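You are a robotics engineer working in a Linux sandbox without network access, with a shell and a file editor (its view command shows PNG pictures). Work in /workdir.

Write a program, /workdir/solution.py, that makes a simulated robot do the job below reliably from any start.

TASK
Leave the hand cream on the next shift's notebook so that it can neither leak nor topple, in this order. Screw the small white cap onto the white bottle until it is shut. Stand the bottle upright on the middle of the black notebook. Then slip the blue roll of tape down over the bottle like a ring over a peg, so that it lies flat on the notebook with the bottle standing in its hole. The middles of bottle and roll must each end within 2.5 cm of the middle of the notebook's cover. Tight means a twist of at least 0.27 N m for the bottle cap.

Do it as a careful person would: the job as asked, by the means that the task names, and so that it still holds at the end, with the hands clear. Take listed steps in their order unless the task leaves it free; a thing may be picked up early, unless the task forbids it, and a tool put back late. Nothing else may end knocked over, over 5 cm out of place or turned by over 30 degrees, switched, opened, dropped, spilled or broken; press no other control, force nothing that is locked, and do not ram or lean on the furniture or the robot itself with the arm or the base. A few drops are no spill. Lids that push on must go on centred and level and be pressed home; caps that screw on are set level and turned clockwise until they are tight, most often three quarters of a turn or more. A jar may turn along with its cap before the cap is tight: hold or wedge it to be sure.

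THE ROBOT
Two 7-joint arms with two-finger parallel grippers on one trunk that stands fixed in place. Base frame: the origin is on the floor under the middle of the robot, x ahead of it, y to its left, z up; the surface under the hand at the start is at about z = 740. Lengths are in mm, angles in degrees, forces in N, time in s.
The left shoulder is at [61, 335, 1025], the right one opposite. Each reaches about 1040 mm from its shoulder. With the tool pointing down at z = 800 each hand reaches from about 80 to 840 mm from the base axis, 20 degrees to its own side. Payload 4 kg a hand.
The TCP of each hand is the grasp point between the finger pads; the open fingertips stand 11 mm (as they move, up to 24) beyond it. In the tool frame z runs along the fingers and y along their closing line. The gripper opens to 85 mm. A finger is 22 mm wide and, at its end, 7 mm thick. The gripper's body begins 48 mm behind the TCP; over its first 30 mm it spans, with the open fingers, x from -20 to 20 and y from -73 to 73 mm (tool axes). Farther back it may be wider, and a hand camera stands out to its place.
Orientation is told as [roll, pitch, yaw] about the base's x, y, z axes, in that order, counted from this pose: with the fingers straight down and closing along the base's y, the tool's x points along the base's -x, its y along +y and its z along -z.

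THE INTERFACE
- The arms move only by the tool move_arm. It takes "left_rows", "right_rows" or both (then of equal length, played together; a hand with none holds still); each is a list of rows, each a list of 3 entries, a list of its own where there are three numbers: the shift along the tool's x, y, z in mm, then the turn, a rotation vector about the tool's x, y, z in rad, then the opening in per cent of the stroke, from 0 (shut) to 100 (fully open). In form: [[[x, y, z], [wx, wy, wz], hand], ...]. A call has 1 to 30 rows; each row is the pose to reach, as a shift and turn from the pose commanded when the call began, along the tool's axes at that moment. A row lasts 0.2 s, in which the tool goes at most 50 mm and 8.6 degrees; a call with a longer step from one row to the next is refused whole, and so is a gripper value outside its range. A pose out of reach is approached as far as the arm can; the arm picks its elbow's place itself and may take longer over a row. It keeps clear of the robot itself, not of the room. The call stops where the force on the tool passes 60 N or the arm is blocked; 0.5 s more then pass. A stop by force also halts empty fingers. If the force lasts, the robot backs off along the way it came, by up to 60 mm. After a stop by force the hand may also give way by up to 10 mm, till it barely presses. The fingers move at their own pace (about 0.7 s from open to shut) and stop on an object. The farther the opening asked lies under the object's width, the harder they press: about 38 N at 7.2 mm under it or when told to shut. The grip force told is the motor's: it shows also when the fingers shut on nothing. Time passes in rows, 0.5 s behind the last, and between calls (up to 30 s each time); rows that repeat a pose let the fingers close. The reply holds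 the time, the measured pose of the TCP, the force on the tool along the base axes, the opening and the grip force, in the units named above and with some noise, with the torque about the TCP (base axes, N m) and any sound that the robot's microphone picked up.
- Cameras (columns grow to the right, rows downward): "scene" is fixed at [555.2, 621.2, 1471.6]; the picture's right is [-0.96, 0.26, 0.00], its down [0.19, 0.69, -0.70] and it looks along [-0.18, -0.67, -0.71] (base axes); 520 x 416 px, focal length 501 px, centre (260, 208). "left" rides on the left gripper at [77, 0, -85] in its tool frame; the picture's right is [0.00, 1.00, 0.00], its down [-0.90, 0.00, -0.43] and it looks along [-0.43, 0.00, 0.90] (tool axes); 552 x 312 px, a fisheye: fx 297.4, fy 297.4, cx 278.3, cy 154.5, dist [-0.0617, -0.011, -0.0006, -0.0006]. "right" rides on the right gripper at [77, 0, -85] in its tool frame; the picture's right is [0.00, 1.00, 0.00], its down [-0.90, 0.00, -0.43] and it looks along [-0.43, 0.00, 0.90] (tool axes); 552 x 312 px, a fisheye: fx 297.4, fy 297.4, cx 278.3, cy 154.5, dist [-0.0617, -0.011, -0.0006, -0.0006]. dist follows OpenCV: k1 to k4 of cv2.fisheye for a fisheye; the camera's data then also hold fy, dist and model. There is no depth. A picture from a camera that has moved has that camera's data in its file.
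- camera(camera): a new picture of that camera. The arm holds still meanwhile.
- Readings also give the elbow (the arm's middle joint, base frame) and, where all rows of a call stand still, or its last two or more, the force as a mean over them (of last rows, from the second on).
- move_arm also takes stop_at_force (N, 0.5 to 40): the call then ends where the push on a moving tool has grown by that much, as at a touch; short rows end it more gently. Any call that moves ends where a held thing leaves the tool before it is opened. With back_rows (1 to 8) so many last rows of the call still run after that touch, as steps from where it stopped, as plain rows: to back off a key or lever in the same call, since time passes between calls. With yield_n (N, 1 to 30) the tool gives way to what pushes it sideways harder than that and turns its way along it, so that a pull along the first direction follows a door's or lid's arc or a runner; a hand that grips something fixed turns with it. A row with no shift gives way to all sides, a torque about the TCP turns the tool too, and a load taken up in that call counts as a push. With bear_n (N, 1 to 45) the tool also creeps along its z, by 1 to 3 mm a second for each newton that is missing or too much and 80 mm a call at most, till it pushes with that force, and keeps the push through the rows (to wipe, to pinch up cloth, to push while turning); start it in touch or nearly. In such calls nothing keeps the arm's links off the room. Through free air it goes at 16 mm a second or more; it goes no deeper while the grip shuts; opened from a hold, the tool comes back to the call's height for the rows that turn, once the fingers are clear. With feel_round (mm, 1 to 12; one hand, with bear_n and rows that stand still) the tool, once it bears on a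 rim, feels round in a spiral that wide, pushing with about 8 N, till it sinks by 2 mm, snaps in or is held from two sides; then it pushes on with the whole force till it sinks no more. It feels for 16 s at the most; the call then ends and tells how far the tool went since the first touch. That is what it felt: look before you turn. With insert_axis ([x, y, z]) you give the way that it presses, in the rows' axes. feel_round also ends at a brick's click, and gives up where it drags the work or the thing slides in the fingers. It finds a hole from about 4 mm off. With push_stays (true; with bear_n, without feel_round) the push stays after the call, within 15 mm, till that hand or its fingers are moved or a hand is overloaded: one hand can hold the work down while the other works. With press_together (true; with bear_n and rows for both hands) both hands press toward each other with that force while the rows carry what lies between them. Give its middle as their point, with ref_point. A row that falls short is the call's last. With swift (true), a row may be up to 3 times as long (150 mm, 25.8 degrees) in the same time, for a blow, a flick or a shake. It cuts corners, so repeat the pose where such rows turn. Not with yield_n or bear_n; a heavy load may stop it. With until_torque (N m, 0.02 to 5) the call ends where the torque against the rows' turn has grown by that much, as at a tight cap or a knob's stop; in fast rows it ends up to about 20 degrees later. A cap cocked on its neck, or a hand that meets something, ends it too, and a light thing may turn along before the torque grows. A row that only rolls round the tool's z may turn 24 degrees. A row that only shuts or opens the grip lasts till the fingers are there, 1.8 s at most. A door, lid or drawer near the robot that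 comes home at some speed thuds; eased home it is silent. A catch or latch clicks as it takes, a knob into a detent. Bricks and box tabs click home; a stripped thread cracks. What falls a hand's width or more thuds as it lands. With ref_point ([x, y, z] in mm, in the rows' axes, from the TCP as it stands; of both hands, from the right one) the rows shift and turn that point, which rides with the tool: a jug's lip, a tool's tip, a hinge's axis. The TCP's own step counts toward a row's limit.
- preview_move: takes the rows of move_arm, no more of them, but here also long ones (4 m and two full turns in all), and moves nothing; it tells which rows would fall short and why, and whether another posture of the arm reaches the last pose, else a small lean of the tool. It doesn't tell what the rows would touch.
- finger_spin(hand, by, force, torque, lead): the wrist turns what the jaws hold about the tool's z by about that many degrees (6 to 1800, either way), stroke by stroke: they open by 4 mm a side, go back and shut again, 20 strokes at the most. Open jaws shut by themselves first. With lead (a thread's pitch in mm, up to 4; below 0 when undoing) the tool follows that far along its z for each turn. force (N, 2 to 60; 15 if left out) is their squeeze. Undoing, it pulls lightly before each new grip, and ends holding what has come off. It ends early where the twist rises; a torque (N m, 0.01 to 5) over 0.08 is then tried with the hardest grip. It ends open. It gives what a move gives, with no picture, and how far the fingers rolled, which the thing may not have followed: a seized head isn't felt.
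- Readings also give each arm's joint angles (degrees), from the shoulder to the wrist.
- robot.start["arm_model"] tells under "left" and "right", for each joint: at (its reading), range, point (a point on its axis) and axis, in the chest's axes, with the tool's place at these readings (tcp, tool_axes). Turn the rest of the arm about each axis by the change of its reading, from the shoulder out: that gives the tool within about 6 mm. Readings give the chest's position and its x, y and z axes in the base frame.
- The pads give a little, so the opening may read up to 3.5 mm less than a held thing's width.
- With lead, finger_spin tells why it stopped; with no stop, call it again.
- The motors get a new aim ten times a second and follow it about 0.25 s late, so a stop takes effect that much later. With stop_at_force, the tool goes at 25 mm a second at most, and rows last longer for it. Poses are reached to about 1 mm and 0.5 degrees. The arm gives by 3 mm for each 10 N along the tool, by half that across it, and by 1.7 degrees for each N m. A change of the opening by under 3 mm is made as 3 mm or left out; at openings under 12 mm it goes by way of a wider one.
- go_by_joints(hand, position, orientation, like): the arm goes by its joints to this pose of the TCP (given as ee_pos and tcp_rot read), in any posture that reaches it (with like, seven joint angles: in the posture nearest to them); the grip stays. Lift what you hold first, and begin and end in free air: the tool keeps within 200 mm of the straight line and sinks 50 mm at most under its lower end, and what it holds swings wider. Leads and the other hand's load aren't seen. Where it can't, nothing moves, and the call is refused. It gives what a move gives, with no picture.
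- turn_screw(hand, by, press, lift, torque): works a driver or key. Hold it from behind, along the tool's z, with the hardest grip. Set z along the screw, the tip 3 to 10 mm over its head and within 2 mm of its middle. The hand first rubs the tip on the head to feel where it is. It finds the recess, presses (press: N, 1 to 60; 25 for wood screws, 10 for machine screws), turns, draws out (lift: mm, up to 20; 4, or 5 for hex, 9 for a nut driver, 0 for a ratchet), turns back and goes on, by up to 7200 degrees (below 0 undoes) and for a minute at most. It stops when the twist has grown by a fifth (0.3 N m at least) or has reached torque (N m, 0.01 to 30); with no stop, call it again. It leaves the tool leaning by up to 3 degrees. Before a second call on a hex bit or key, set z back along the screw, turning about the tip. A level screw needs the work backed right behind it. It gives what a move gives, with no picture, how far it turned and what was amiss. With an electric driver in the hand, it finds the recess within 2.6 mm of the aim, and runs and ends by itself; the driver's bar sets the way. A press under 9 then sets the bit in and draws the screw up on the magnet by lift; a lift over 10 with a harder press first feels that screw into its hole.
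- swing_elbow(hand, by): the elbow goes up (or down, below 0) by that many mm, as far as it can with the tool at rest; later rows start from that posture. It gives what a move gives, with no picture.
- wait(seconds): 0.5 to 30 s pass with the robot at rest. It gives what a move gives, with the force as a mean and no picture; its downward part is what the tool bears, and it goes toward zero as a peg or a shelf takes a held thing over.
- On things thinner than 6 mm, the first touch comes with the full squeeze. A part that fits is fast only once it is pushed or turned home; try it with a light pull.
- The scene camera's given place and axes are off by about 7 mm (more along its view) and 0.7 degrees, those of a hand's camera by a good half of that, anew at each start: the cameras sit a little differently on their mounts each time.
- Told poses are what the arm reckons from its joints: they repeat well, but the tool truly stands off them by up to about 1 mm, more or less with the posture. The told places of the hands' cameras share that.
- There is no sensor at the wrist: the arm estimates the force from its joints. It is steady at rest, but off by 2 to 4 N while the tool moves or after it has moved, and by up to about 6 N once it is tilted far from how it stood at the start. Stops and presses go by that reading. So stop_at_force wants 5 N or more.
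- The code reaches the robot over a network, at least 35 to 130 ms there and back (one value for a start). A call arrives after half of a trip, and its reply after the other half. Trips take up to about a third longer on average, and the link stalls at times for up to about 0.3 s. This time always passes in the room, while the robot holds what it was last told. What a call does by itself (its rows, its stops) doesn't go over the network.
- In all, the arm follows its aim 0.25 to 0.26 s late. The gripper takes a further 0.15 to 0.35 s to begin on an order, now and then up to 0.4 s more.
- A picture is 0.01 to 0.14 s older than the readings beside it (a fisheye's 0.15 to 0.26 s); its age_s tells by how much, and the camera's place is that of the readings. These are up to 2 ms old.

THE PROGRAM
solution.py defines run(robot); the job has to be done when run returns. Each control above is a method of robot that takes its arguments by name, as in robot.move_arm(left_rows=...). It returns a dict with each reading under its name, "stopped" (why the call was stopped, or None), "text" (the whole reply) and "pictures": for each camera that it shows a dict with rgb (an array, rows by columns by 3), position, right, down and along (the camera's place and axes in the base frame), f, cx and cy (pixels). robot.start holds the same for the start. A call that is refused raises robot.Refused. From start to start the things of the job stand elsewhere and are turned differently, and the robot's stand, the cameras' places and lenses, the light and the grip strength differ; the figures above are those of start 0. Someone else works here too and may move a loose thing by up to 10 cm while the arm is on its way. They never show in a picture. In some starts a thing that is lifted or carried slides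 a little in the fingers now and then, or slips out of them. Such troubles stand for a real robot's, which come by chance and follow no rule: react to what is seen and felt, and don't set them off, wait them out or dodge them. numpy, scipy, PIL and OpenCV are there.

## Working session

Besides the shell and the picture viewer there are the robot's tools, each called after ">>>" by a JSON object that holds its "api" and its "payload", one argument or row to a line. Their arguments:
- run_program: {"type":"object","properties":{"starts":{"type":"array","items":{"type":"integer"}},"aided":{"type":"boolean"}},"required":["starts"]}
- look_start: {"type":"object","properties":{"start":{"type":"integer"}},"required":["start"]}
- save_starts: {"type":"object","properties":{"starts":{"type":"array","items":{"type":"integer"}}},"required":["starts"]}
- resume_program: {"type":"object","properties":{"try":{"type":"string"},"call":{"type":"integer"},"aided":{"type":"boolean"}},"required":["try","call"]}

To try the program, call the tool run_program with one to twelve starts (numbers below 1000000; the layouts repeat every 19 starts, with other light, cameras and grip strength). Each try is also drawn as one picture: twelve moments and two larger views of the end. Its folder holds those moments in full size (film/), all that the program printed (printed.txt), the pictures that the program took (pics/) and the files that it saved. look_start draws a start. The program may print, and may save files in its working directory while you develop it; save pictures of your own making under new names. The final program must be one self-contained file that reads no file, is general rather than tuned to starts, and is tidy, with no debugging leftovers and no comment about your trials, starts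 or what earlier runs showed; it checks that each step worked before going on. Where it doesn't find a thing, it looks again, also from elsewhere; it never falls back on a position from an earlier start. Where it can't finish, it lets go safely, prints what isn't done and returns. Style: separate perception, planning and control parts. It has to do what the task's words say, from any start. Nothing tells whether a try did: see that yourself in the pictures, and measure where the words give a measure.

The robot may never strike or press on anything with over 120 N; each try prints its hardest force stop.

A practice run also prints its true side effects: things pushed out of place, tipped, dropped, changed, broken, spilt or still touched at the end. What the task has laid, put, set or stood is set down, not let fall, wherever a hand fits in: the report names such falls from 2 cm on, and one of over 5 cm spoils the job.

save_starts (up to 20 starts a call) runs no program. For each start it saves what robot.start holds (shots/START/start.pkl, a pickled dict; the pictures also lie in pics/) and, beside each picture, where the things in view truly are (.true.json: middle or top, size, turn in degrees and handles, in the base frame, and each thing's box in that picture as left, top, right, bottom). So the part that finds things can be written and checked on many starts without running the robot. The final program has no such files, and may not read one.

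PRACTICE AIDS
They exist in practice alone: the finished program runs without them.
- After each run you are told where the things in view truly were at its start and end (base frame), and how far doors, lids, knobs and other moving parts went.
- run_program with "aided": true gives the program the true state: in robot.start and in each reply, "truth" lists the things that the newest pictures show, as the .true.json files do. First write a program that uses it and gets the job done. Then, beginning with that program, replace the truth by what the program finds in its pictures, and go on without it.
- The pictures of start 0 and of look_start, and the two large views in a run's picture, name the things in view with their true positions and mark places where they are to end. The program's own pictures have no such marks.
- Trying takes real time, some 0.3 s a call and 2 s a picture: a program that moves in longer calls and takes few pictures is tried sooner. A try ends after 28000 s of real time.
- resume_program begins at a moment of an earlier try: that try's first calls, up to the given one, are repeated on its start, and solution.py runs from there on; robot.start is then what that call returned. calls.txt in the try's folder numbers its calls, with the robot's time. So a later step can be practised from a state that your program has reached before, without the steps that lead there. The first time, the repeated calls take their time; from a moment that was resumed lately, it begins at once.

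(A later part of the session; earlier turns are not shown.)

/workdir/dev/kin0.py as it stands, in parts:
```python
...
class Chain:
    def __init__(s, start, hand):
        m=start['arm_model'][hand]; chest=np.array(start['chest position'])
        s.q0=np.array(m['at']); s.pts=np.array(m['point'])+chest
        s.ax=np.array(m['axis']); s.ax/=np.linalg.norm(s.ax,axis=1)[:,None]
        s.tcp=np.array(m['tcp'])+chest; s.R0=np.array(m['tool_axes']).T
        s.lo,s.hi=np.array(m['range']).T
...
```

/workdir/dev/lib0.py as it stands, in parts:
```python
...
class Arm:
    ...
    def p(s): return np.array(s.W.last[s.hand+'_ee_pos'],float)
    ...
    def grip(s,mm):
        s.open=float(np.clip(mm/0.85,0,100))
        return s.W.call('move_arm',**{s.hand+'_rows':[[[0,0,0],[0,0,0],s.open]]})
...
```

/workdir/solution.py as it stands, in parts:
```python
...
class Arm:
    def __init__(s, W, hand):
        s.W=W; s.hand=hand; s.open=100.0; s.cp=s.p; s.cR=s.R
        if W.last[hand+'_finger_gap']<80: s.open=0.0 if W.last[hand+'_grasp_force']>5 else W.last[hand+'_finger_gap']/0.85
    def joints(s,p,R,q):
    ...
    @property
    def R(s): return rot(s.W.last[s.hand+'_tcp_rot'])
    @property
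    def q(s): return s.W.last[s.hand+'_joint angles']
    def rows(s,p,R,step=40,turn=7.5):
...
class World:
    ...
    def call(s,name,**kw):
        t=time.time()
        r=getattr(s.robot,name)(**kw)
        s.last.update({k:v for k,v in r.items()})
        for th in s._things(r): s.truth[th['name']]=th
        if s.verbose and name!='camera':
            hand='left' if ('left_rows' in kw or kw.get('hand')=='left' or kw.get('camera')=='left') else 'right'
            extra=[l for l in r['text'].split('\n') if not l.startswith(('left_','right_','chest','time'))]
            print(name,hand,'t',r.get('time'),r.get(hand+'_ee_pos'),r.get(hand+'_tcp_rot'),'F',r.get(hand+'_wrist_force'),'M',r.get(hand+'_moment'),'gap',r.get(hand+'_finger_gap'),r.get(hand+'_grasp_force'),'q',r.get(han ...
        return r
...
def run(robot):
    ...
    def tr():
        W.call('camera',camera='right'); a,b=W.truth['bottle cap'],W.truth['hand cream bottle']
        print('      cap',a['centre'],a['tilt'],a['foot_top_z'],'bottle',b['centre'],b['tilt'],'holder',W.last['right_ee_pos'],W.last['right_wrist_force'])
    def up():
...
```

```bash
mkdir -p /workdir/dev/src; cd /workdir/dev/src; cat > 0_head.py <<'E'
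"""Cap the hand cream, stand it on the notebook and slip the roll of tape over it.

The right hand holds the bottle from the side while the left hand screws the cap on
from above.  The right hand then stands the bottle on the notebook and lays the roll,
which it holds by its wall, around it.  Things are found with the hands' cameras.

Lengths are in mm, angles in degrees, forces in N and torques in N m; places are in
the base frame.
"""
import math
from dataclasses import dataclass, field, replace

import cv2
import numpy as np
from scipy.optimize import least_squares
from scipy.spatial.transform import Rotation

# ----------------------------------------------------------------------------------
# The things, and geometry shared by all parts
# ----------------------------------------------------------------------------------

TABLE_Z = 740.0
CAP_RADIUS, CAP_HEIGHT = 15.0, 14.0
BOTTLE_RADIUS, BODY_HEIGHT = 19.0, 62.0
NECK_RADIUS, NECK_HEIGHT, CAPPED_HEIGHT = 12.5, 83.0, 86.7
ROLL_RADIUS, HOLE_RADIUS, ROLL_HEIGHT = 56.0, 38.0, 25.0
BOOK_SIZE, BOOK_HEIGHT = np.array([155.0, 210.0]), 13.0

UP = np.array([0.0, 0.0, 1.0])
FINGERS_DOWN = np.diag([-1.0, 1.0, -1.0])


class Unfinished(Exception):
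    """The job cannot be taken any further."""


class Setback(Exception):
    """A step went wrong in a way that is worth another look and another attempt."""


def heading(azimuth):
    return np.array([math.cos(math.radians(azimuth)), math.sin(math.radians(azimuth)), 0.0])


def at_height(point, z):
    return np.array([point[0], point[1], z], float)


def distance(a, b):
    """How far apart two points are, seen from above."""
    return math.hypot(a[0] - b[0], a[1] - b[1])


def tool_axes(roll_pitch_yaw):
    return Rotation.from_euler("xyz", roll_pitch_yaw, degrees=True).as_matrix() @ FINGERS_DOWN


def fingertip_reach(gap):
    """How far the fingertips stand beyond the TCP at this opening."""
    return float(np.interp(gap, [18, 30, 40, 60, 85], [24.5, 23.7, 22.8, 19.3, 11.2]))


@dataclass(frozen=True)
class Pose:
    """A tool pose with level jaws.

    The fingers point toward `azimuth`, `dip` below the horizontal, with the camera on
    top; when they point straight down the camera is on the side of `azimuth`.
    """
    point: np.ndarray
    azimuth: float
    dip: float = 90.0

    @property
    def axes(self):
        return tool_axes([0.0, 90.0 - self.dip, self.azimuth - 180.0])

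    def shifted(self, shift):
        return replace(self, point=self.point + shift)

    def at_height(self, z):
        return replace(self, point=at_height(self.point, z))

    def drawn_back(self, length):
        return self.shifted(-length * self.axes[:, 2])

    def turned(self, angle):
        return replace(self, azimuth=self.azimuth + angle)

    def toward(self, other, share):
        turn = (other.azimuth - self.azimuth + 180.0) % 360.0 - 180.0
        return Pose(self.point + share * (other.point - self.point),
                    self.azimuth + share * turn, self.dip + share * (other.dip - self.dip))


@dataclass
class Scene:
    """What is known of the table; `places` holds the middle of each thing's foot."""
    near_edge: float = -math.inf
    wall: float = math.inf
    places: dict = field(default_factory=dict)
    book_turn: float = 0.0
    capped: bool = False

    def on_book(self, point, margin=0.0):
        if "notebook" not in self.places:
            return False
        return bool(self.beyond_book(np.array([point]))[0] <= margin)

    def beyond_book(self, points):
        """How far each point lies outside the notebook's outline, seen from above."""
        sides = np.array([heading(self.book_turn)[:2], heading(self.book_turn + 90.0)[:2]])
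        over = np.abs((points[:, :2] - self.places["notebook"][:2]) @ sides.T) - BOOK_SIZE / 2
        return np.linalg.norm(np.maximum(over, 0.0), axis=1) + np.minimum(over.max(axis=1), 0.0)

    def surface(self, point):
        return TABLE_Z + (BOOK_HEIGHT if self.on_book(point) else 0.0)
E
cat > 2_plan.py <<'E'


# ----------------------------------------------------------------------------------
# Planning
# ----------------------------------------------------------------------------------

SIDE_DIP = 22.0         # flat enough for the capping hand, steep enough to clear the table
SIDE_GRIP_HEIGHT = 48.0
SIDE_GRIP_DEPTH = 8.0   # the bottle's axis lies this far beyond the TCP
SIDE_APPROACH = 95.0
ROLL_DIP = 45.0         # the lean keeps the hand's linkage off the bottle
ROLL_GRIP_HEIGHT = 27.5
ROLL_GRIP_AHEAD = 8.0   # the roll's middle, from the TCP: along the fingers' heading
ROLL_GRIP_ASIDE = 45.0  # and across it
ROLL_APPROACH = 70.0
STROKE = 45.0           # the capping hand turns this far to each side of the holding hand
JOINT_MARGIN = 12.0
THING_SIZES = {"cap": (CAP_RADIUS, CAP_HEIGHT), "bottle": (BOTTLE_RADIUS, CAPPED_HEIGHT),
               "roll": (ROLL_RADIUS, ROLL_HEIGHT)}


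def hand_balls(gap):
    """Balls (x, y, z, radius in the tool frame) that cover a hand and its wrist."""
    half, back = gap / 2.0, fingertip_reach(gap) - 24.5
    balls = [(0, 0, -70, 24), (0, 0, -125, 42), (0, 0, -165, 44), (0, 0, -210, 46),
             (0, 0, -260, 48), (-42, 0, -97, 20), (-42, 0, -113, 20), (80, 0, -98, 28)]
    for side in (-1, 1):
        balls += [(0, side * (half + 4), 13 + back, 11), (0, side * (half + 5), back - 5, 12),
                  (0, side * (half + 13), back - 24, 17), (0, side * (half / 2 + 36), -45, 17),
                  (0, side * (half / 12 + 54), -66, 17), (0, side * 25, -82, 22),
                  (58, side * 30, -165, 28)]
    return np.array(balls, float)


def ball_gap(a, b):
    apart = np.linalg.norm(a[:, None, :3] - b[None, :, :3], axis=2)
    return float((apart - a[:, None, 3] - b[None, :, 3]).min())


class Chain:
    """The kinematics of one arm."""

    DOWN_POSTURE = np.array([0.0, 40.0, -22.0, 90.0, 20.0, 60.0, 0.0])
    SIDE_POSTURE = np.array([0.0, 55.0, -18.0, 105.0, 70.0, -50.0, 0.0])
    SOLVED_JOINTS = [0, 1, 3, 4, 5, 6]

    def __init__(self, model, chest):
        self.zero = np.array(model["at"])
        self.points = np.array(model["point"]) + chest
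        self.axes = np.array(model["axis"])
        self.axes /= np.linalg.norm(self.axes, axis=1, keepdims=True)
        self.tcp = np.array(model["tcp"]) + chest
        self.tool = np.array(model["tool_axes"]).T
        self.low, self.high = np.array(model["range"]).T

    def forward(self, joints):
        """The TCP, the tool's axes, and a point and the axis of each joint."""
        turns = Rotation.from_rotvec(self.axes * np.radians(joints - self.zero)[:, None])
        turn, shift, points, axes = np.eye(3), np.zeros(3), [], []
        for point, axis, own in zip(self.points, self.axes, turns.as_matrix()):
            points.append(turn @ point + shift)
            axes.append(turn @ axis)
            shift = shift + turn @ (point - own @ point)
            turn = turn @ own
        return turn @ self.tcp + shift, turn @ self.tool, np.array(points), np.array(axes)

    def solve(self, pose, seed=None):
        """Elbow-up joint angles that reach the pose, or None."""
        if seed is None:
            seed = self.DOWN_POSTURE if pose.dip > 80.0 else self.SIDE_POSTURE
        joints, goal = np.array(seed, float), pose.axes
        for _ in range(40):
            tcp, tool, points, axes = self.forward(joints)
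            error = np.r_[(pose.point - tcp) / 300.0,
                          Rotation.from_matrix(goal @ tool.T).as_rotvec()]
            if np.linalg.norm(error) < 2e-3:
                return (joints + 180.0) % 360.0 - 180.0
            rates = np.c_[np.cross(axes, tcp - points) / 300.0, axes][self.SOLVED_JOINTS]
            step = np.linalg.solve(rates @ rates.T + 2e-3 * np.eye(6), rates @ error)
            step[:-1] *= min(1.0, 0.4 / (np.abs(step[:-1]).max() + 1e-9))
            joints[self.SOLVED_JOINTS] += np.degrees(step)
        return None

    def margin(self, joints):
        """How far a posture is from the joints' ends, a straight elbow and a straight wrist."""
        if joints is None:
            return -math.inf
        ends = np.minimum(joints - self.low, self.high - joints).min()
        return min(ends, joints[3] - 12.0, abs(joints[5]) - 8.0, 95.0 - joints[1])

    def balls(self, joints, gap):
        """Balls that cover the hand, followed by those that cover the arm."""
        tcp, tool, points, _ = self.forward(joints)
        hand = hand_balls(gap)
        hand[:, :3] = tcp + hand[:, :3] @ tool.T
        links = np.r_[np.linspace(points[5], points[3], 6), np.linspace(points[3], points[1], 7)]
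        return np.r_[hand, np.c_[links, np.full(len(links), 55.0)]]


class Planner:
    """Chooses poses that the arms reach with ease, and ways that touch nothing."""

    def __init__(self, start, scene):
        chest = np.array(start["chest position"])
        self.chains = {hand: Chain(start["arm_model"][hand], chest) for hand in ("left", "right")}
        self.scene = scene

    def clearance(self, balls, spare=(), other=None):
        """The least gap to the wall, the trunk, the other arm and the things not spared."""
        centres, radii = balls[:, :3], balls[:, 3]
        gaps = [(self.scene.wall - centres[:, 0] - radii).min(),
                (np.linalg.norm(centres[:, :2], axis=1) - 80.0 - radii).min()]
        for name, place in self.scene.places.items():
            if name in spare:
                continue
            if name == "notebook":
                aside, height = self.scene.beyond_book(centres), BOOK_HEIGHT
            else:
                radius, height = THING_SIZES[name]
                aside = np.linalg.norm(centres[:, :2] - place[:2], axis=1) - radius
            above = centres[:, 2] - place[2] - height
            gaps.append((np.hypot(np.maximum(aside, 0.0), np.maximum(above, 0.0)) - radii).min())
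        if other is not None:
            gaps.append(ball_gap(balls, other) - 10.0)
        return min(gaps)

    def ease(self, hand, poses, gap, spare=(), other=None):
        """A mark for a run of poses, from 0 (barely possible) to 1; below 0 they won't do."""
        chain, joints, mark = self.chains[hand], None, 1.0
        for pose in poses:
            last, joints = joints, chain.solve(pose, joints)
            if joints is None or (last is not None and np.abs(joints - last).max() > 120.0):
                return -math.inf
            room = self.clearance(chain.balls(joints, gap), spare, other)
            mark = min(mark, (chain.margin(joints) - JOINT_MARGIN) / 20.0, (room - 4.0) / 12.0)
        return mark

    def route(self, hand, joints, goal, gap, other):
        """Postures that lead to the goal, straight in the joints if that is clear."""
        chain = self.chains[hand]
        end = chain.solve(goal)
        if chain.margin(end) < 3.0:
            raise Setback(f"the {hand} hand does not reach {goal.point.round()}")
        tcp, tool = chain.forward(joints)[:2]
        here = pose_of(tcp, tool)
        ways = [[]]
        for back, rise in ((0, 0), (0, 70), (0, 140), (100, 70), (100, 140), (200, 140), (0, 220)):
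            top = max(tcp[2], goal.point[2]) + rise
            raised = [pose.at_height(top).shifted([-back, 0.0, 0.0]) for pose in (here, goal)]
            ways.append([chain.solve(raised[0], joints), chain.solve(raised[1], end)])
        floor = min(tcp[2], goal.point[2]) - 25.0

        def room(posture):
            balls = chain.balls(posture, gap)
            return min(self.clearance(balls, other=other), 25.0 + balls[0, 2] - floor)

        needed = min(25.0, room(joints) - 2.0, room(end) - 2.0)
        for vias in ways:
            if any(via is None or (via < chain.low).any() or (via > chain.high).any() for via in vias):
                continue
            stops = [joints, *vias, end]
            legs = list(zip(stops, stops[1:]))
            if all(room(posture) >= needed for a, b in legs for posture in np.linspace(a, b, 12)):
                return [posture for a, b in legs for posture in hops(a, b)]
        raise Setback(f"the {hand} hand has no clear way to {goal.point.round()}")

    def viewpoint(self, target, height, other, azimuths=(80, 50, 20, 110, 350, 140, 180)):
        """A pose of the left hand `height` over the target, or as near as there is room."""
        for standoff in (0, 50, 100, 170, 250, 330):
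            for azimuth in azimuths:
                point = target + (height + 0.3 * standoff) * UP + standoff * heading(azimuth)
                pose = Pose(point, azimuth)
                if self.ease("left", [pose], 85.0, other=other) > 0.2:
                    return pose
        raise Setback(f"the left hand has no view of {target.round()}")

    def cap_grip(self, other):
        """How the left hand takes the cap, or None if it cannot."""
        point = self.scene.places["cap"] + (fingertip_reach(2 * CAP_RADIUS) + 1.5) * UP
        options = []
        for azimuth in range(-100, 181, 20):
            pose = Pose(point, azimuth)
            run = [pose.shifted(rise * UP) for rise in (0, 50, 110)]
            spare = ("cap", "notebook") if self.scene.on_book(point) else ("cap",)
            mark = self.ease("left", run, 48.0, spare, other)
            options.append((mark, mark - abs(azimuth - 70) / 400.0, pose))
        return best(options)

    def side_grips(self, foot):
        """(mark, pose) for each way the right hand can hold a bottle standing there."""
        grips = []
        for azimuth in range(10, 141, 10):
            pose = side_grip(foot, azimuth)
            back = pose.drawn_back(SIDE_APPROACH)
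            run = [pose, back, back.shifted(60.0 * UP)]
            grips.append((self.ease("right", run, 85.0, spare=("bottle",)), pose))
        return [(mark, pose) for mark, pose in grips if mark >= 0.0]

    def capping_ease(self, foot, hold):
        """A mark for how well the left hand can fetch the cap and screw it on there."""
        over = Pose(foot + 100.0 * UP, hold.azimuth)
        run = [over.turned(-STROKE), over, over.turned(STROKE), over.shifted(90.0 * UP)]
        mark = self.ease("left", run, 40.0, spare=("bottle",))
        if mark < 0.0:
            return mark
        left, right = self.chains["left"], self.chains["right"]
        holder = right.balls(right.solve(hold), 2 * BOTTLE_RADIUS)
        links = len(hand_balls(0.0))
        mark = min(mark, ball_gap(left.balls(left.solve(over), 40.0), holder[links:]) / 40.0 - 1.0)
        bottle = np.array([[*(foot + rise * UP), BOTTLE_RADIUS - 8.0] for rise in (20, 45, 70)])
        there = Planner.__new__(Planner)
        there.chains = self.chains
        there.scene = replace(self.scene, places={**self.scene.places, "bottle": foot})
        if mark >= 0.0 and there.cap_grip(holder) is None:
            return -1.0
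        return mark

    def bottle_grip(self):
        """How the right hand takes the bottle: if possible so that it can be capped there."""
        foot = self.scene.places["bottle"]
        grips = sorted(self.side_grips(foot), key=lambda grip: abs(grip[1].azimuth - 75) / 200 - grip[0])
        if not grips:
            raise Setback("the right hand cannot take the bottle where it stands")
        if not self.scene.capped:
            for _, pose in grips:
                if self.capping_ease(foot, pose) >= 0.0:
                    return pose
        return grips[0][1]

    def capping_place(self, hold, other):
        """The nearest free place, and the hold there, at which the bottle can be capped."""
        here = self.scene.places["bottle"]
        spots = [np.array([x, y, TABLE_Z])
                 for x in np.arange(self.scene.near_edge + 120.0, self.scene.wall - 130.0, 40.0)
                 for y in np.arange(0.0, 420.0, 40.0)]
        for foot in sorted(spots, key=lambda spot: distance(spot, here)):
            if not self.is_free(foot):
                continue
            for azimuth in (80, 60, 100):
                pose = side_grip(foot, azimuth)
                if (self.ease("right", [pose], 85.0, spare=("bottle",)) >= 0.5
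                        and self.capping_ease(foot, pose) >= 0.3
                        and self.carry_ease(hold, pose, self.bottle_lift(here, foot), other) >= -0.3):
                    return foot, pose
        raise Unfinished("there is no place at which both hands can work on the bottle")

    def is_free(self, foot):
        return not self.scene.on_book(foot, BOTTLE_RADIUS + 25.0) and all(
            distance(foot, self.scene.places[name]) > THING_SIZES[name][0] + BOTTLE_RADIUS + 50.0
            for name in ("cap", "roll") if name in self.scene.places)

    def bottle_lift(self, start, end):
        """The height of the bottle's foot at which it passes over what lies on its way."""
        way = np.linspace(start, end, 30)
        top = max(start[2], end[2])
        for name, place in self.scene.places.items():
            if name == "notebook":
                near, height = self.scene.beyond_book(way).min(), BOOK_HEIGHT
            else:
                radius, height = THING_SIZES[name]
                near = np.linalg.norm(way[:, :2] - place[:2], axis=1).min() - radius
            if name != "bottle" and near < BOTTLE_RADIUS + 40.0:
                top = max(top, place[2] + height)
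        return top + 18.0

    def carry_ease(self, start, end, foot_z, other):
        z = side_grip(at_height(end.point, foot_z), 0.0).point[2]
        run = [start.toward(end, share).at_height(z) for share in np.linspace(0.0, 1.0, 8)]
        return self.ease("right", run, 2 * BOTTLE_RADIUS, ("bottle",), other)

    def bottle_placing(self, hold, foot):
        """How the right hand stands the bottle that it holds on this place."""
        lift = self.bottle_lift(self.scene.places["bottle"], foot)
        options = []
        for mark, pose in self.side_grips(foot):
            mark = min(mark, self.carry_ease(hold, pose, lift, None) + 0.3)
            options.append((mark, mark - abs(pose.azimuth - hold.azimuth) / 200.0, pose))
        pose = best(options)
        if pose is None:
            raise Unfinished("the right hand cannot stand the bottle on the notebook")
        return pose

    def roll_holds(self, foot, side, spare):
        """(mark, pose) for each way the right hand can hold a roll lying there."""
        holds = []
        for azimuth in range(0, 151, 15):
            pose = roll_grip(foot, azimuth, side)
            run = [pose.drawn_back(ROLL_APPROACH), pose, pose.shifted(120.0 * UP)]
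            holds.append((self.ease("right", run, 45.0, spare), pose))
        return [(mark, pose) for mark, pose in holds if mark >= 0.0]

    def roll_transfer(self):
        """The roll's side of the hand, the pose that takes it and the one that lays it down."""
        roll, bottle = self.scene.places["roll"], self.scene.places["bottle"]
        under = ("notebook",) if self.scene.on_book(roll, ROLL_RADIUS) else ()
        options = []
        for side in (1, -1):
            takes = self.roll_holds(roll, side, ("roll", *under))
            lays = self.roll_holds(bottle, side, ("roll", "bottle", "notebook"))
            for take_mark, take in takes:
                for lay_mark, lay in lays:
                    mark = min(take_mark, lay_mark)
                    turn = abs(take.azimuth - lay.azimuth) + abs(lay.azimuth - 80.0)
                    options.append((mark - turn / 300.0, side, take, lay))
        for _, side, take, lay in sorted(options, key=lambda option: -option[0]):
            z = lay.point[2] + CAPPED_HEIGHT + 15.0
            run = [take.toward(lay, share).at_height(z) for share in np.linspace(0.0, 1.0, 8)]
            if self.ease("right", run, 20.0, ("roll", "bottle")) >= -0.3:
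                return side, take, lay
        raise Setback("the right hand cannot bring the roll to the bottle")


def best(options):
    """The best liked of the (mark, liking, pose) options that will do, or None."""
    possible = [option for option in options if option[0] >= 0.0]
    return max(possible, key=lambda option: option[1])[2] if possible else None


def hops(start, end):
    """A move by the joints, cut into pieces short enough to keep to the checked way."""
    count = math.ceil(max(np.abs(end - start)[:6].max() / 35.0, np.abs(end - start).max() / 130.0))
    return list(np.linspace(start, end, count + 1)[1:]) if np.abs(end - start).max() > 0.2 else []


def pose_of(tcp, tool):
    """The pose with level jaws that is nearest to these tool axes."""
    azimuth = math.degrees(math.atan2(tool[0, 1], -tool[1, 1]))
    dip = math.degrees(math.atan2(-tool[2, 2], tool[2, 0]))
    return Pose(np.array(tcp, float), azimuth, dip)


def side_grip(foot, azimuth):
    return Pose(foot + SIDE_GRIP_HEIGHT * UP, azimuth, SIDE_DIP).drawn_back(SIDE_GRIP_DEPTH)


def roll_grip(foot, azimuth, side):
    """The hold on a roll's wall with the roll to the left (1) or right (-1) of the hand."""
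    offset = ROLL_GRIP_AHEAD * heading(azimuth) + side * ROLL_GRIP_ASIDE * heading(azimuth + 90.0)
    return Pose(foot - offset + ROLL_GRIP_HEIGHT * UP, azimuth, ROLL_DIP)
E
python3 - <<'E'
s=open('2_plan.py').read()
s=s.replace("""        bottle = np.array([[*(foot + rise * UP), BOTTLE_RADIUS - 8.0] for rise in (20, 45, 70)])
        there = Planner.__new__(Planner)
        there.chains = self.chains
        there.scene = replace(self.scene, places={**self.scene.places, "bottle": foot})
        if mark >= 0.0 and there.cap_grip(holder) is None:
""","""        moved = replace(self.scene, places={**self.scene.places, "bottle": foot})
        if mark >= 0.0 and Planner(self.chains, moved).cap_grip(holder) is None:
""")
s=s.replace("""    def __init__(self, start, scene):
        chest = np.array(start["chest position"])
        self.chains = {hand: Chain(start["arm_model"][hand], chest) for hand in ("left", "right")}
        self.scene = scene
""","""    def __init__(self, chains, scene):
        self.chains, self.scene = chains, scene
""")
open('2_plan.py','w').write(s)
E
cd ..; cat > tplan.py <<'E'
import pickle,json,glob,time,sys
exec(open('src/0_head.py').read()+open('src/2_plan.py').read())
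np.set_printoptions(precision=0,suppress=True)
N={'hand cream bottle':'bottle','bottle cap':'cap','masking tape':'roll','notebook':'notebook'}
def layout(s):
    st=pickle.load(open(f'../shots/{s}/start.pkl','rb')); T={}
    for f in glob.glob(f'../shots/{s}/pics/*.true.json'):
        for t in json.load(open(f))['things']: T[N[t['name']]]=t
    wall=835 if T['cap']['centre'][0]>540 else 785
    sc=Scene(wall-600,wall,{n:at_height(t['centre'],740) for n,t in T.items()},T['notebook']['yaw'])
    ch={h:Chain(st['arm_model'][h],np.array(st['chest position'])) for h in('left','right')}
    return st,sc,ch
if __name__=='__main__':
  for s in range(19):
    st,sc,ch=layout(s); P=Planner(ch,sc); t=time.time()
    foot=sc.places['bottle']; g=P.bottle_grip(); e=P.capping_ease(foot,g); out=f'{s} {foot[:2]} az{g.azimuth} e{e:.2f}'
    if e<0:
        foot,g=P.capping_place(g,None); sc.places['bottle']=foot; out+=f' -> {foot[:2]} az{g.azimuth}'
    c=P.cap_grip(ch['right'].balls(ch['right'].solve(g),38)); out+=f' cap az{c.azimuth}'
    del sc.places['cap']
    b=sc.places['notebook']+13*UP; p=P.bottle_placing(g,b); sc.places['bottle']=b; out+=f' book {b[:2]} az{p.azimuth}'
    side,take,lay=P.roll_transfer(); out+=f' roll {side} {take.azimuth} {lay.azimuth} {ch["right"].solve(take)} {ch["right"].solve(lay)}'
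    print(out,f'{time.time()-t:.1f}s')
E
python3 tplan.py
```

```text
0 [334.  25.] az110 e-inf -> [465. 160.] az60 cap az60 book [ 646. -131.] az60 roll 1 45 75 [-78.  52. -18. 120. 131. -38. -23.] [-13.  62. -18.  78. 135. -42. -65.] 0.6s
1 [309. 143.] az110 e-inf -> [395. 240.] az80 cap az60 book [ 684. -209.] az60 roll 1 90 75 [-32.  52. -18. 121. 129. -37. -22.] [-18.  66. -18.  65. 143. -52. -70.] 0.6s
2 [362. 358.] az80 e0.20 cap az60 book [645. 110.] az60 roll 1 60 75 [-64.  54. -18. 109. 139. -44. -33.] [ 12.  65. -18.  69. 134. -30. -83.] 0.4s
3 [462. 147.] az90 e-0.62 -> [505. 120.] az60 cap az60 book [576. -96.] az70 roll 1 45 90 [-68.  56. -18. 101. 135. -44. -41.] [ -9.  61. -18.  81. 139. -48. -59.] 0.4s
4 [501.  98.] az70 e0.26 cap az60 book [682.  80.] az60 roll -1 90 90 [-31.  54. -18. 107. 138. -44. -35.] [  9.  65. -18.  69. 137. -42. -74.] 0.4s
5 [594. 236.] az60 e1.00 cap az120 book [ 456. -220.] az90 roll 1 90 90 [-50.  51. -18. 128. 142. -37. -18.] [-27.  53. -18. 104. 137. -45. -39.] 0.4s
6 [475. -14.] az90 e-inf -> [555.   0.] az60 cap az60 book [ 693. -170.] az60 roll -1 75 75 [-38.  60. -18.  88. 142. -51. -49.] [-16.  59. -18.  87. 130. -40. -57.] 0.5s
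7 [722. 257.] az40 e0.14 cap az80 book [541. -43.] az80 roll -1 60 105 [-33.  60. -18.  88. 130. -40. -54.] [ -5.  56. -18.  95. 137. -47. -47.] 0.4s
8 [474. -51.] az90 e-inf -> [545.   0.] az60 cap az60 book [677.  98.] az60 roll 1 120 75 [-22.  51. -18. 126. 146. -39. -20.] [ 10.  68. -18.  61. 140. -35. -88.] 0.5s
9 [459. 190.] az80 e0.12 cap az60 book [ 483. -123.] az90 roll 1 60 90 [-38.  64. -18.  77. 139. -48. -61.] [-14.  54. -18. 102. 129. -41. -43.] 0.4s
10 [288. 132.] az120 e-inf -> [385. 240.] az80 cap az60 book [ 628. -217.] az70 roll 1 90 90 [-45.  52. -18. 120. 142. -41. -24.] [-19.  67. -18.  64. 149. -63. -62.] 0.6s
11 [583. 300.] az60 e-1.00 -> [625. 200.] az80 cap az100 book [329. -18.] az120 roll 1 60 120 [-51.  57. -18.  96. 137. -45. -45.] [  6.  53. -18. 107. 133. -43. -38.] 1.5s
12 [467. 354.] az40 e1.00 cap az-20 book [566.   2.] az80 roll 1 60 90 [-33.  65. -18.  73. 139. -47. -65.] [  1.  61. -18.  81. 134. -42. -63.] 0.7s
13 [635. 149.] az60 e1.00 cap az60 book [646. -21.] az60 roll 1 75 75 [-44.  55. -18. 105. 138. -45. -37.] [ -2.  62. -18.  77. 131. -35. -70.] 0.4s
14 [624. 337.] az80 e1.00 cap az120 book [395. -10.] az100 roll 1 75 105 [-36.  54. -18. 109. 128. -39. -34.] [  2.  53. -18. 105. 125. -38. -40.] 0.6s
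15 [369. 365.] az80 e0.27 cap az60 book [461. -15.] az90 roll 1 60 105 [-49.  57. -18.  97. 135. -44. -45.] [  1.  57. -18.  92. 135. -45. -51.] 0.4s
16 [547. 223.] az70 e1.00 cap az60 book [550. -72.] az80 roll 1 60 90 [-60.  54. -18. 108. 137. -44. -35.] [ -7.  59. -18.  87. 134. -44. -56.] 0.4s
17 [555. 148.] az80 e0.17 cap az60 book [650. -17.] az70 roll -1 75 90 [-32.  62. -18.  81. 142. -52. -55.] [ -1.  60. -18.  83. 133. -42. -61.] 0.5s
18 [210.  80.] az130 e-inf -> [385. 240.] az80 cap az60 book [428.  49.] az100 roll 1 60 105 [-41.  58. -18.  94. 131. -41. -48.] [  9.  56. -18.  95. 128. -39. -50.] 0.6s
```

```bash
cd /workdir/dev/src; python3 - <<'E'
s=open('2_plan.py').read()
s=s.replace("STROKE = 45.0           # the capping hand turns this far to each side of the holding hand","STROKE = (15.0, -45.0)  # the capping hand's azimuth, from the holding hand's, in one stroke")
s=s.replace("run = [over.turned(-STROKE), over, over.turned(STROKE), over.shifted(90.0 * UP)]","run = [over.turned(STROKE[1]), over.turned(STROKE[0]), over.shifted(90.0 * UP)]")
open('2_plan.py','w').write(s)
E
cat > 3_control.py <<'E'


# ----------------------------------------------------------------------------------
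# Control
# ----------------------------------------------------------------------------------

FULL_OPENING = 85.0
ROW_TIME = 0.2
MOST_ROWS = 30


class Rig:
    """The robot's calls, and its newest readings."""

    def __init__(self, robot):
        self.robot = robot
        self.readings = dict(robot.start)

    def call(self, name, **arguments):
        try:
            reply = getattr(self.robot, name)(**arguments)
        except self.robot.Refused as refusal:
            raise Setback(f"{name} was refused: {refusal}") from refusal
        self.readings.update(reply)
        return reply


class Arm:
    """One arm.  Rows count from the commanded pose, so that pose is kept track of here."""

    def __init__(self, rig, hand, chain):
        self.rig, self.hand, self.chain = rig, hand, chain
        self.opening = FULL_OPENING
        self.take_measured_pose()

    def reading(self, name):
        return np.array(self.rig.readings[f"{self.hand}_{name}"], float)

    @property
    def tcp(self):
        return self.reading("ee_pos")

    @property
    def axes(self):
        return tool_axes(self.reading("tcp_rot"))

    @property
    def joints(self):
        return self.reading("joint angles")

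    @property
    def gap(self):
        return float(self.reading("finger_gap"))

    @property
    def pose(self):
        return pose_of(self.aim_point, self.aim_axes)

    def balls(self):
        return self.chain.balls(self.joints, self.gap)

    def holds(self, least, most):
        """Whether the shut fingers have something of such a width between them."""
        return self.opening == 0.0 and least <= self.gap <= most

    def take_measured_pose(self):
        self.aim_point, self.aim_axes = self.tcp, self.axes

    def row(self, pose):
        shift = self.aim_axes.T @ (pose.point - self.aim_point)
        turn = Rotation.from_matrix(self.aim_axes.T @ pose.axes).as_rotvec()
        return [shift.tolist(), turn.tolist(), 100.0 * self.opening / FULL_OPENING]

    def still_row(self):
        return [[0.0] * 3, [0.0] * 3, 100.0 * self.opening / FULL_OPENING]

    def play(self, rows, **options):
        return self.rig.call("move_arm", **{f"{self.hand}_rows": rows}, **options)["stopped"]

    def follow(self, poses, **options):
        """Passes through the poses, one a row; returns why it was stopped, or None."""
        for first in range(0, len(poses), MOST_ROWS):
            part = poses[first:first + MOST_ROWS]
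            stopped = self.play([self.row(pose) for pose in part], **options)
            if stopped:
                self.take_measured_pose()
                return stopped
            self.aim_point, self.aim_axes = part[-1].point, part[-1].axes
        return None

    def line(self, goal, speed, turn_speed=28.0):
        """Poses along the straight line to the goal, starting and ending gently."""
        start = self.pose
        turn = Rotation.from_matrix(start.axes.T @ goal.axes).magnitude()
        duration = max(np.linalg.norm(goal.point - start.point) / speed, math.degrees(turn) / turn_speed)
        count = math.ceil(duration / ROW_TIME + 1e-6)
        steps = np.r_[0.4, np.ones(count), 0.4] if count > 2 else np.ones(count)
        return [start.toward(goal, share) for share in np.cumsum(steps) / steps.sum()]

    def glide(self, goal, speed=150.0):
        """Goes straight to the goal through free air."""
        stopped = self.follow(self.line(goal, speed) + [goal])
        if stopped:
            raise Setback(f"the {self.hand} hand was {stopped}")
        if np.linalg.norm(self.tcp - goal.point) > 8.0:
            raise Setback(f"the {self.hand} hand fell short of {goal.point.round()}")

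    def touch(self, goal, force=6.0, speed=12.0):
        """Creeps toward the goal; tells whether it met something on the way."""
        start = self.pose
        if self.follow(self.line(goal, speed), stop_at_force=force) is None:
            return False
        way = goal.point - start.point
        self.aim_point = start.point + way * ((self.tcp - start.point) @ way) / (way @ way)
        self.aim_axes = start.axes
        return True

    def by_joints(self, postures):
        for posture in postures:
            point, axes = self.chain.forward(posture)[:2]
            angles = Rotation.from_matrix(axes @ FINGERS_DOWN).as_euler("xyz", degrees=True)
            reply = self.rig.call("go_by_joints", hand=self.hand, position=point.tolist(),
                                  orientation=angles.tolist(), like=posture.tolist())
            self.aim_point, self.aim_axes = point, axes
            if reply["stopped"]:
                self.take_measured_pose()
                raise Setback(f"the {self.hand} hand was {reply['stopped']}")

    def set_opening(self, opening):
        self.opening = float(min(opening, FULL_OPENING))
        self.play([self.still_row()])

    def feel_round(self):
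        """Feels round on a rim until what the hand holds sinks over it."""
        self.play([self.still_row()] * 3, bear_n=8.0, feel_round=5.0)
        self.take_measured_pose()

    def twist(self):
        """The clockwise torque, seen from above, that acts on what this hand holds."""
        return -float(self.reading("moment")[2])
E
cat > ../job_aided.py <<'E'

import pickle
NAMES={'hand cream bottle':'bottle','bottle cap':'cap','masking tape':'roll','notebook':'notebook'}
np.set_printoptions(precision=1,suppress=True)
class LogRig(Rig):
    def call(self,name,**a):
        r=super().call(name,**a)
        if name!='camera':
            h='left' if ('left_rows' in a or a.get('hand')=='left') else 'right'
            extra=[l for l in r['text'].split('\n') if not l.startswith(('left_','right_','chest','time','left joints','right joints','stopped'))]
            print(' ',name[:4],h[0],r.get('time'),r.get(h+'_ee_pos'),r.get(h+'_tcp_rot'),'F',r.get(h+'_wrist_force'),'gap',r.get(h+'_finger_gap'),'q',[round(v) for v in r.get(h+'_joint angles')],r['stopped'] or '',extra or '')
        T=self.truth()
        for n,t in T.items():
            o=getattr(self,'old',{}).get(n)
            if o and (np.abs(np.array(o['centre'])-t['centre']).max()>1.5 or abs(o['tilt']-t['tilt'])>1): print('      T',n,t['centre'],'tilt',t['tilt'],'yaw',t['yaw'])
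        self.old=T
        return r
    def truth(self): return {NAMES[t['name']]:t for t in self.readings['truth']}
class Job:
    def __init__(self,robot):
        self.rig=LogRig(robot); st=robot.start
        chains={h:Chain(st['arm_model'][h],np.array(st['chest position'])) for h in('left','right')}
        self.scene=Scene(); self.planner=Planner(chains,self.scene)
        self.left,self.right=Arm(self.rig,'left',chains['left']),Arm(self.rig,'right',chains['right'])
        self.shots=[]; self.known=self.rig.truth()
    def other(self,arm): return (self.right if arm is self.left else self.left).balls()
    def travel(self,arm,goal):
        arm.by_joints(self.planner.route(arm.hand,arm.joints,goal,arm.gap,self.other(arm)))
    def look(self,arm,tag,*names):
        hand=arm if isinstance(arm,str) else arm.hand
        r=self.rig.call('camera',camera=hand); self.known.update(self.rig.truth())
        self.shots.append(dict(tag=tag,hand=hand,pic=dict(r['pictures'][hand]),truth=dict(self.known),read={k:v for k,v in self.rig.readings.items() if k.startswith(('left_','right_','time'))}))
        print('look',tag)
        for n in names:
            t=self.known[n]; self.scene.places[n]=at_height(t['centre'],t['foot_top_z'][0])
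            if n=='notebook': self.scene.book_turn=t['yaw']
    def run(self):
        L,R,P,S=self.left,self.right,self.planner,self.scene
        S.wall=835 if self.known['cap']['centre'][0]>540 else 785; S.near_edge=S.wall-600
        self.travel(R,Pose(np.array([450,-350,1000.]),90,55))
        self.look(R,'survey_r','roll')
        self.travel(L,Pose(np.array([490,330,1040.]),80))
        self.look(L,'survey_l','cap','bottle','notebook')
        self.travel(L,Pose(np.array([490,90,1040.]),60))
        self.look(L,'survey_l2','cap','bottle','notebook')
        for az,off in ((180,0),(270,35),(0,-30),(80,0)):
            pose=Pose(S.places['cap']+125*UP+off*heading(az+90),az)
            if P.ease('left',[pose],85)<0: continue
            self.travel(L,pose); self.look(L,'calib','cap')
        for attempt in range(3):
            self.travel(L,P.viewpoint(S.places['bottle']+83*UP,100,R.balls())); self.look(L,'bottle_top','bottle')
            foot=S.places['bottle']; grip=P.bottle_grip(); back=grip.drawn_back(SIDE_APPROACH)
            other=R.chain.balls(R.chain.solve(grip),85)
            self.travel(L,P.viewpoint(S.places['bottle']+83*UP,130,other,(grip.azimuth,grip.azimuth-30,grip.azimuth-60,20)))
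            self.travel(R,back.shifted(60*UP)); R.glide(back)
            self.look(R,'bottle_pre_r'); self.look(L,'bottle_pre','bottle')
            if distance(foot,S.places['bottle'])<5:
                R.glide(grip.drawn_back(45),80); self.look(L,'bottle_near','bottle')
                if distance(foot,S.places['bottle'])<5: break
            R.glide(back); R.glide(back.shifted(60*UP))
        R.glide(grip,50); R.set_opening(0); self.look(L,'bottle_held','bottle'); self.look(R,'bottle_held_r')
        if P.capping_ease(foot,grip)<0:
            self.travel(L,Pose(np.array([450,430,1000.]),80))
            foot,grip=P.capping_place(grip,L.balls()); self.carry(foot,grip)
        over=Pose(foot+(83+65)*UP,grip.azimuth)
        self.travel(L,over); self.look(L,'mouth','bottle'); foot=S.places['bottle']
        for attempt in range(3):
            cap=S.places['cap']; cg=P.cap_grip(R.balls())
            self.travel(L,cg.shifted(110*UP)); L.set_opening(48); self.look(L,'cap_hover','cap')
            if distance(cap,S.places['cap'])>5: continue
            L.glide(cg.shifted(35*UP)); self.look(L,'cap_near','cap')
            if distance(cap,S.places['cap'])<5: break
            L.glide(cg.shifted(110*UP))
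        L.glide(cg.shifted(5*UP),60); L.touch(cg.shifted(-8*UP)); L.glide(L.pose.shifted(2.6*UP))
        L.set_opening(0); self.look(L,'cap_held')
        L.glide(cg.shifted(110*UP),100); del S.places['cap']
        over=Pose(foot+(83+25+30)*UP,grip.azimuth+STROKE[0])
        self.travel(L,over); self.look(L,'cap_over'); self.look(R,'cap_over_r')
        seat=over.at_height(foot[2]+100.7)
        L.glide(seat.shifted(12*UP),40); L.touch(seat.shifted(-4*UP),7)
        if L.tcp[2]>seat.point[2]+3.5: L.feel_round()
        seat=replace(seat,point=L.tcp); self.look(R,'seated_r'); total=0
        for k in range(9):
            L.set_opening(38); base=R.twist(); L.glide(seat.shifted(-total/360*3*UP)); L.set_opening(0); a=0
            while a<60 and R.twist()-base<0.45:
                d=10 if R.twist()-base<0.12 else 3; a+=d; total+=d
                L.glide(seat.turned(-a).shifted(-total/360*3*UP)); print('twist',total,round(R.twist()-base,2))
            if R.twist()-base>=0.45: break
        L.set_opening(50); self.look(R,'tight_r'); S.capped=True
        L.glide(L.pose.shifted(70*UP)); L.set_opening(85); self.look(L,'capped_top')
        self.travel(L,P.viewpoint(S.places['notebook'],230,R.balls())); self.look(L,'book','notebook')
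        foot=S.places['notebook']+13*UP; lay=P.bottle_placing(R.pose,foot)
        self.travel(L,Pose(np.array([480,max(foot[1],S.places['bottle'][1]-100)+220,1020.]),80))
        self.carry(foot,lay,True)
        R.set_opening(70); R.glide(R.pose.drawn_back(SIDE_APPROACH),80); self.look(R,'stood_r'); R.glide(R.pose.shifted(70*UP))
        self.look(L,'stood','bottle','notebook')
        for attempt in range(3):
            roll=S.places['roll']; side,take,lay=P.roll_transfer()
            self.travel(R,take.shifted(120*UP)); R.set_opening(45); self.look(R,'roll_hover','roll')
            if distance(roll,S.places['roll'])>5: continue
            R.glide(take.drawn_back(ROLL_APPROACH)); self.look(R,'roll_near','roll')
            if distance(roll,S.places['roll'])<5: break
            R.glide(take.shifted(120*UP))
        R.glide(take,50); R.set_opening(0); self.look(R,'roll_held')
        lay=lay.shifted(-side*8*heading(lay.azimuth+90)); z=lay.point[2]+CAPPED_HEIGHT+15
        R.glide(take.shifted(30*UP),60)
        R.glide(take.at_height(z),100); R.glide(lay.at_height(z),120)
        self.look(R,'roll_over'); self.look(L,'roll_over_l','bottle')
        R.glide(lay.shifted(8*UP),50); self.look(R,'roll_low'); R.touch(lay.shifted(-8*UP))
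        R.set_opening(R.gap+7); self.look(R,'roll_down'); R.glide(R.pose.drawn_back(ROLL_APPROACH),40); R.glide(R.pose.shifted(80*UP))
        self.look(R,'end_r'); self.look(L,'end')
    def carry(self,foot,lay,book=False):
        R,S=self.right,self.scene
        z=side_grip(at_height(foot,self.planner.bottle_lift(S.places['bottle'],foot)),0).point[2]
        R.glide(R.pose.at_height(z),50); R.glide(lay.at_height(z),90)
        self.look(R,'carry_r'); self.look(self.left,'carry_l',*(['notebook'] if book else []))
        R.glide(lay.shifted(6*UP),40); R.touch(lay.shifted(-8*UP)); S.places['bottle']=foot
def run(robot):
    job=Job(robot)
    try: job.run()
    except Exception as e:
        import traceback; print('FAILED',repr(e)); traceback.print_exc()
    pickle.dump(job.shots,open('shots.pkl','wb'))
E
cd ..; python3 tplan.py | cut -c1-70; cat src/0_head.py src/2_plan.py src/3_control.py job_aided.py > ../solution.py
```

```text
0 [334.  25.] az110 e-inf -> [425. 120.] az80 cap az60 book [ 646. -13
1 [309. 143.] az110 e-0.75 -> [355. 200.] az80 cap az60 book [ 684. -2
2 [362. 358.] az80 e0.20 cap az60 book [645. 110.] az60 roll 1 60 75 [
3 [462. 147.] az90 e0.88 cap az60 book [576. -96.] az80 roll 1 45 90 [
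4 [501.  98.] az90 e0.76 cap az60 book [682.  80.] az60 roll -1 90 90 
5 [594. 236.] az60 e1.00 cap az120 book [ 456. -220.] az90 roll 1 90 9
6 [475. -14.] az90 e0.21 cap az60 book [ 693. -170.] az50 roll -1 75 7
7 [722. 257.] az40 e0.14 cap az80 book [541. -43.] az80 roll -1 60 105
8 [474. -51.] az90 e0.10 cap az60 book [677.  98.] az60 roll 1 120 75 
9 [459. 190.] az90 e1.00 cap az60 book [ 483. -123.] az90 roll 1 60 90
10 [288. 132.] az120 e-inf -> [385. 200.] az80 cap az60 book [ 628. -2
11 [583. 300.] az60 e-1.00 -> [625. 200.] az80 cap az100 book [329. -1
12 [467. 354.] az40 e1.00 cap az-20 book [566.   2.] az80 roll 1 60 90
13 [635. 149.] az60 e1.00 cap az60 book [646. -21.] az60 roll 1 75 75 
14 [624. 337.] az80 e1.00 cap az120 book [395. -10.] az100 roll 1 75 1
15 [369. 365.] az80 e0.27 cap az60 book [461. -15.] az90 roll 1 60 105
16 [547. 223.] az70 e1.00 cap az60 book [550. -72.] az80 roll 1 60 90 
17 [555. 148.] az80 e1.00 cap az60 book [650. -17.] az70 roll -1 75 90
18 [210.  80.] az130 e-inf -> [385. 200.] az80 cap az60 book [428.  49
```

>>> {"api": "run_program", "payload": {
  "starts": [17],
  "aided": true
}}

```text
start 17: the program ran to its end; ended at 217 s after 146 calls; force stops 0; side effects: none; picture: runs/006_start17/film.png
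truly, at the start (base frame, mm): hand cream bottle middle [555.0, 148.0, 781.0], turned 56.0 degrees; notebook middle [650.0, -17.0, 746.0], turned 51.0 degrees; masking tape middle [682.0, -333.0, 752.0], turned 153.0 degrees; bottle cap middle [560.0, 320.0, 747.0], turned 90.0 degrees
truly, at the end (base frame, mm): hand cream bottle middle [651.0, -17.0, 794.0], turned 47.0 degrees; notebook middle [650.0, -17.0, 746.0], turned 51.0 degrees; masking tape middle [642.0, -16.0, 765.0], turned 166.0 degrees; bottle cap middle [651.0, -17.0, 833.0], turned -146.0 degrees
[-0.2, 68.2, -110.3] F [-0.7, -2.3, -3.7] gap 70.4 q [-15, 50, -14, 103, 93, -55, -30]  
look stood
  go_b r 189.0 [628.3, -193.3, 907.5] [1.2, 60.5, -103.1] F [-1.0, -1.1, -0.8] gap 70.4 q [-22, 50, -14, 91, 118, -59, -47]  
  go_b r 191.0 [636.7, -329.8, 887.7] [0.1, 45.2, -105.0] F [-1.0, -1.3, -2.8] gap 70.4 q [-30, 50, -14, 80, 141, -63, -63]  
  move r 192.1 [636.8, -329.6, 887.8] [0.1, 45.2, -104.9] F [-1.1, -1.4, -2.8] gap 45.5 q [-30, 50, -14, 80, 141, -63, -63]  
look roll_hover
  move r 194.0 [623.6, -377.1, 816.8] [0.1, 45.2, -104.9] F [-2.1, -1.9, -0.8] gap 45.5 q [-34, 57, -14, 79, 142, -61, -55]  
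look roll_near
  move r 196.8 [636.6, -329.4, 767.2] [0.1, 45.2, -104.9] F [-1.1, -3.6, -2.1] gap 45.5 q [-30, 62, -14, 81, 138, -53, -53]  
  move r 198.2 [636.6, -329.3, 767.5] [0.0, 45.2, -105.0] F [0.2, -3.0, -0.8] gap 20.3 q [-30, 62, -14, 81, 138, -53, -53]  
      T roll [681.0, -335.0, 753.0] tilt 0 yaw 150.0
look roll_held
  move r 200.0 [636.8, -329.3, 797.1] [0.0, 45.1, -105.0] F [-0.7, -0.8, -4.1] gap 20.3 q [-30, 59, -15, 81, 139, -55, -55]  
      T roll [681.0, -336.0, 782.0] tilt 0 yaw 150.0
  move r 202.2 [636.1, -328.9, 882.1] [0.0, 45.2, -105.0] F [-1.7, -0.6, -3.3] gap 20.3 q [-30, 50, -14, 80, 141, -62, -62]  
      T roll [680.0, -335.0, 867.0] tilt 0 yaw 150.0
  move r 205.9 [597.8, -24.7, 882.2] [0.3, 44.9, -89.7] F [-0.3, -2.8, -2.9] gap 19.6 q [-2, 49, -20, 84, 139, -48, -72]  
      T roll [642.0, -17.0, 866.0] tilt 5 yaw 166.0
look roll_over
look roll_over_l
  move r 209.2 [597.7, -24.7, 788.2] [0.3, 44.9, -89.7] F [-0.6, -0.8, -2.4] gap 19.6 q [-3, 59, -22, 85, 137, -40, -63]  
      T roll [642.0, -17.0, 772.0] tilt 5 yaw 166.0
look roll_low
  move r 211.1 [598.1, -24.5, 784.8] [0.1, 44.6, -89.8] F [0.0, -1.3, -1.8] gap 19.6 q [-3, 60, -21, 85, 136, -40, -62] stopped in row 6 (right hand): the force on the tool changed by as much as was asked; the commanded pose now lies on the row's line, as far along as the tool got 
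      T roll [643.0, -17.0, 769.0] tilt 3 yaw 166.0
  move r 212.2 [598.0, -24.5, 784.8] [0.4, 45.1, -89.6] F [-0.6, -2.3, -2.1] gap 26.8 q [-3, 60, -22, 85, 136, -39, -62]  
      T roll [642.0, -16.0, 765.0] tilt 0 yaw 166.0
look roll_down
  move r 215.3 [597.9, -74.2, 834.3] [0.4, 45.1, -89.6] F [-1.1, -0.8, -2.6] gap 26.8 q [-7, 54, -19, 86, 137, -47, -63]  
  move r 217.1 [598.0, -74.7, 914.3] [-0.1, 45.1, -90.1] F [-1.3, -1.6, -1.8] gap 26.8 q [-7, 46, -19, 84, 140, -54, -71]  
look end_r
look end
```

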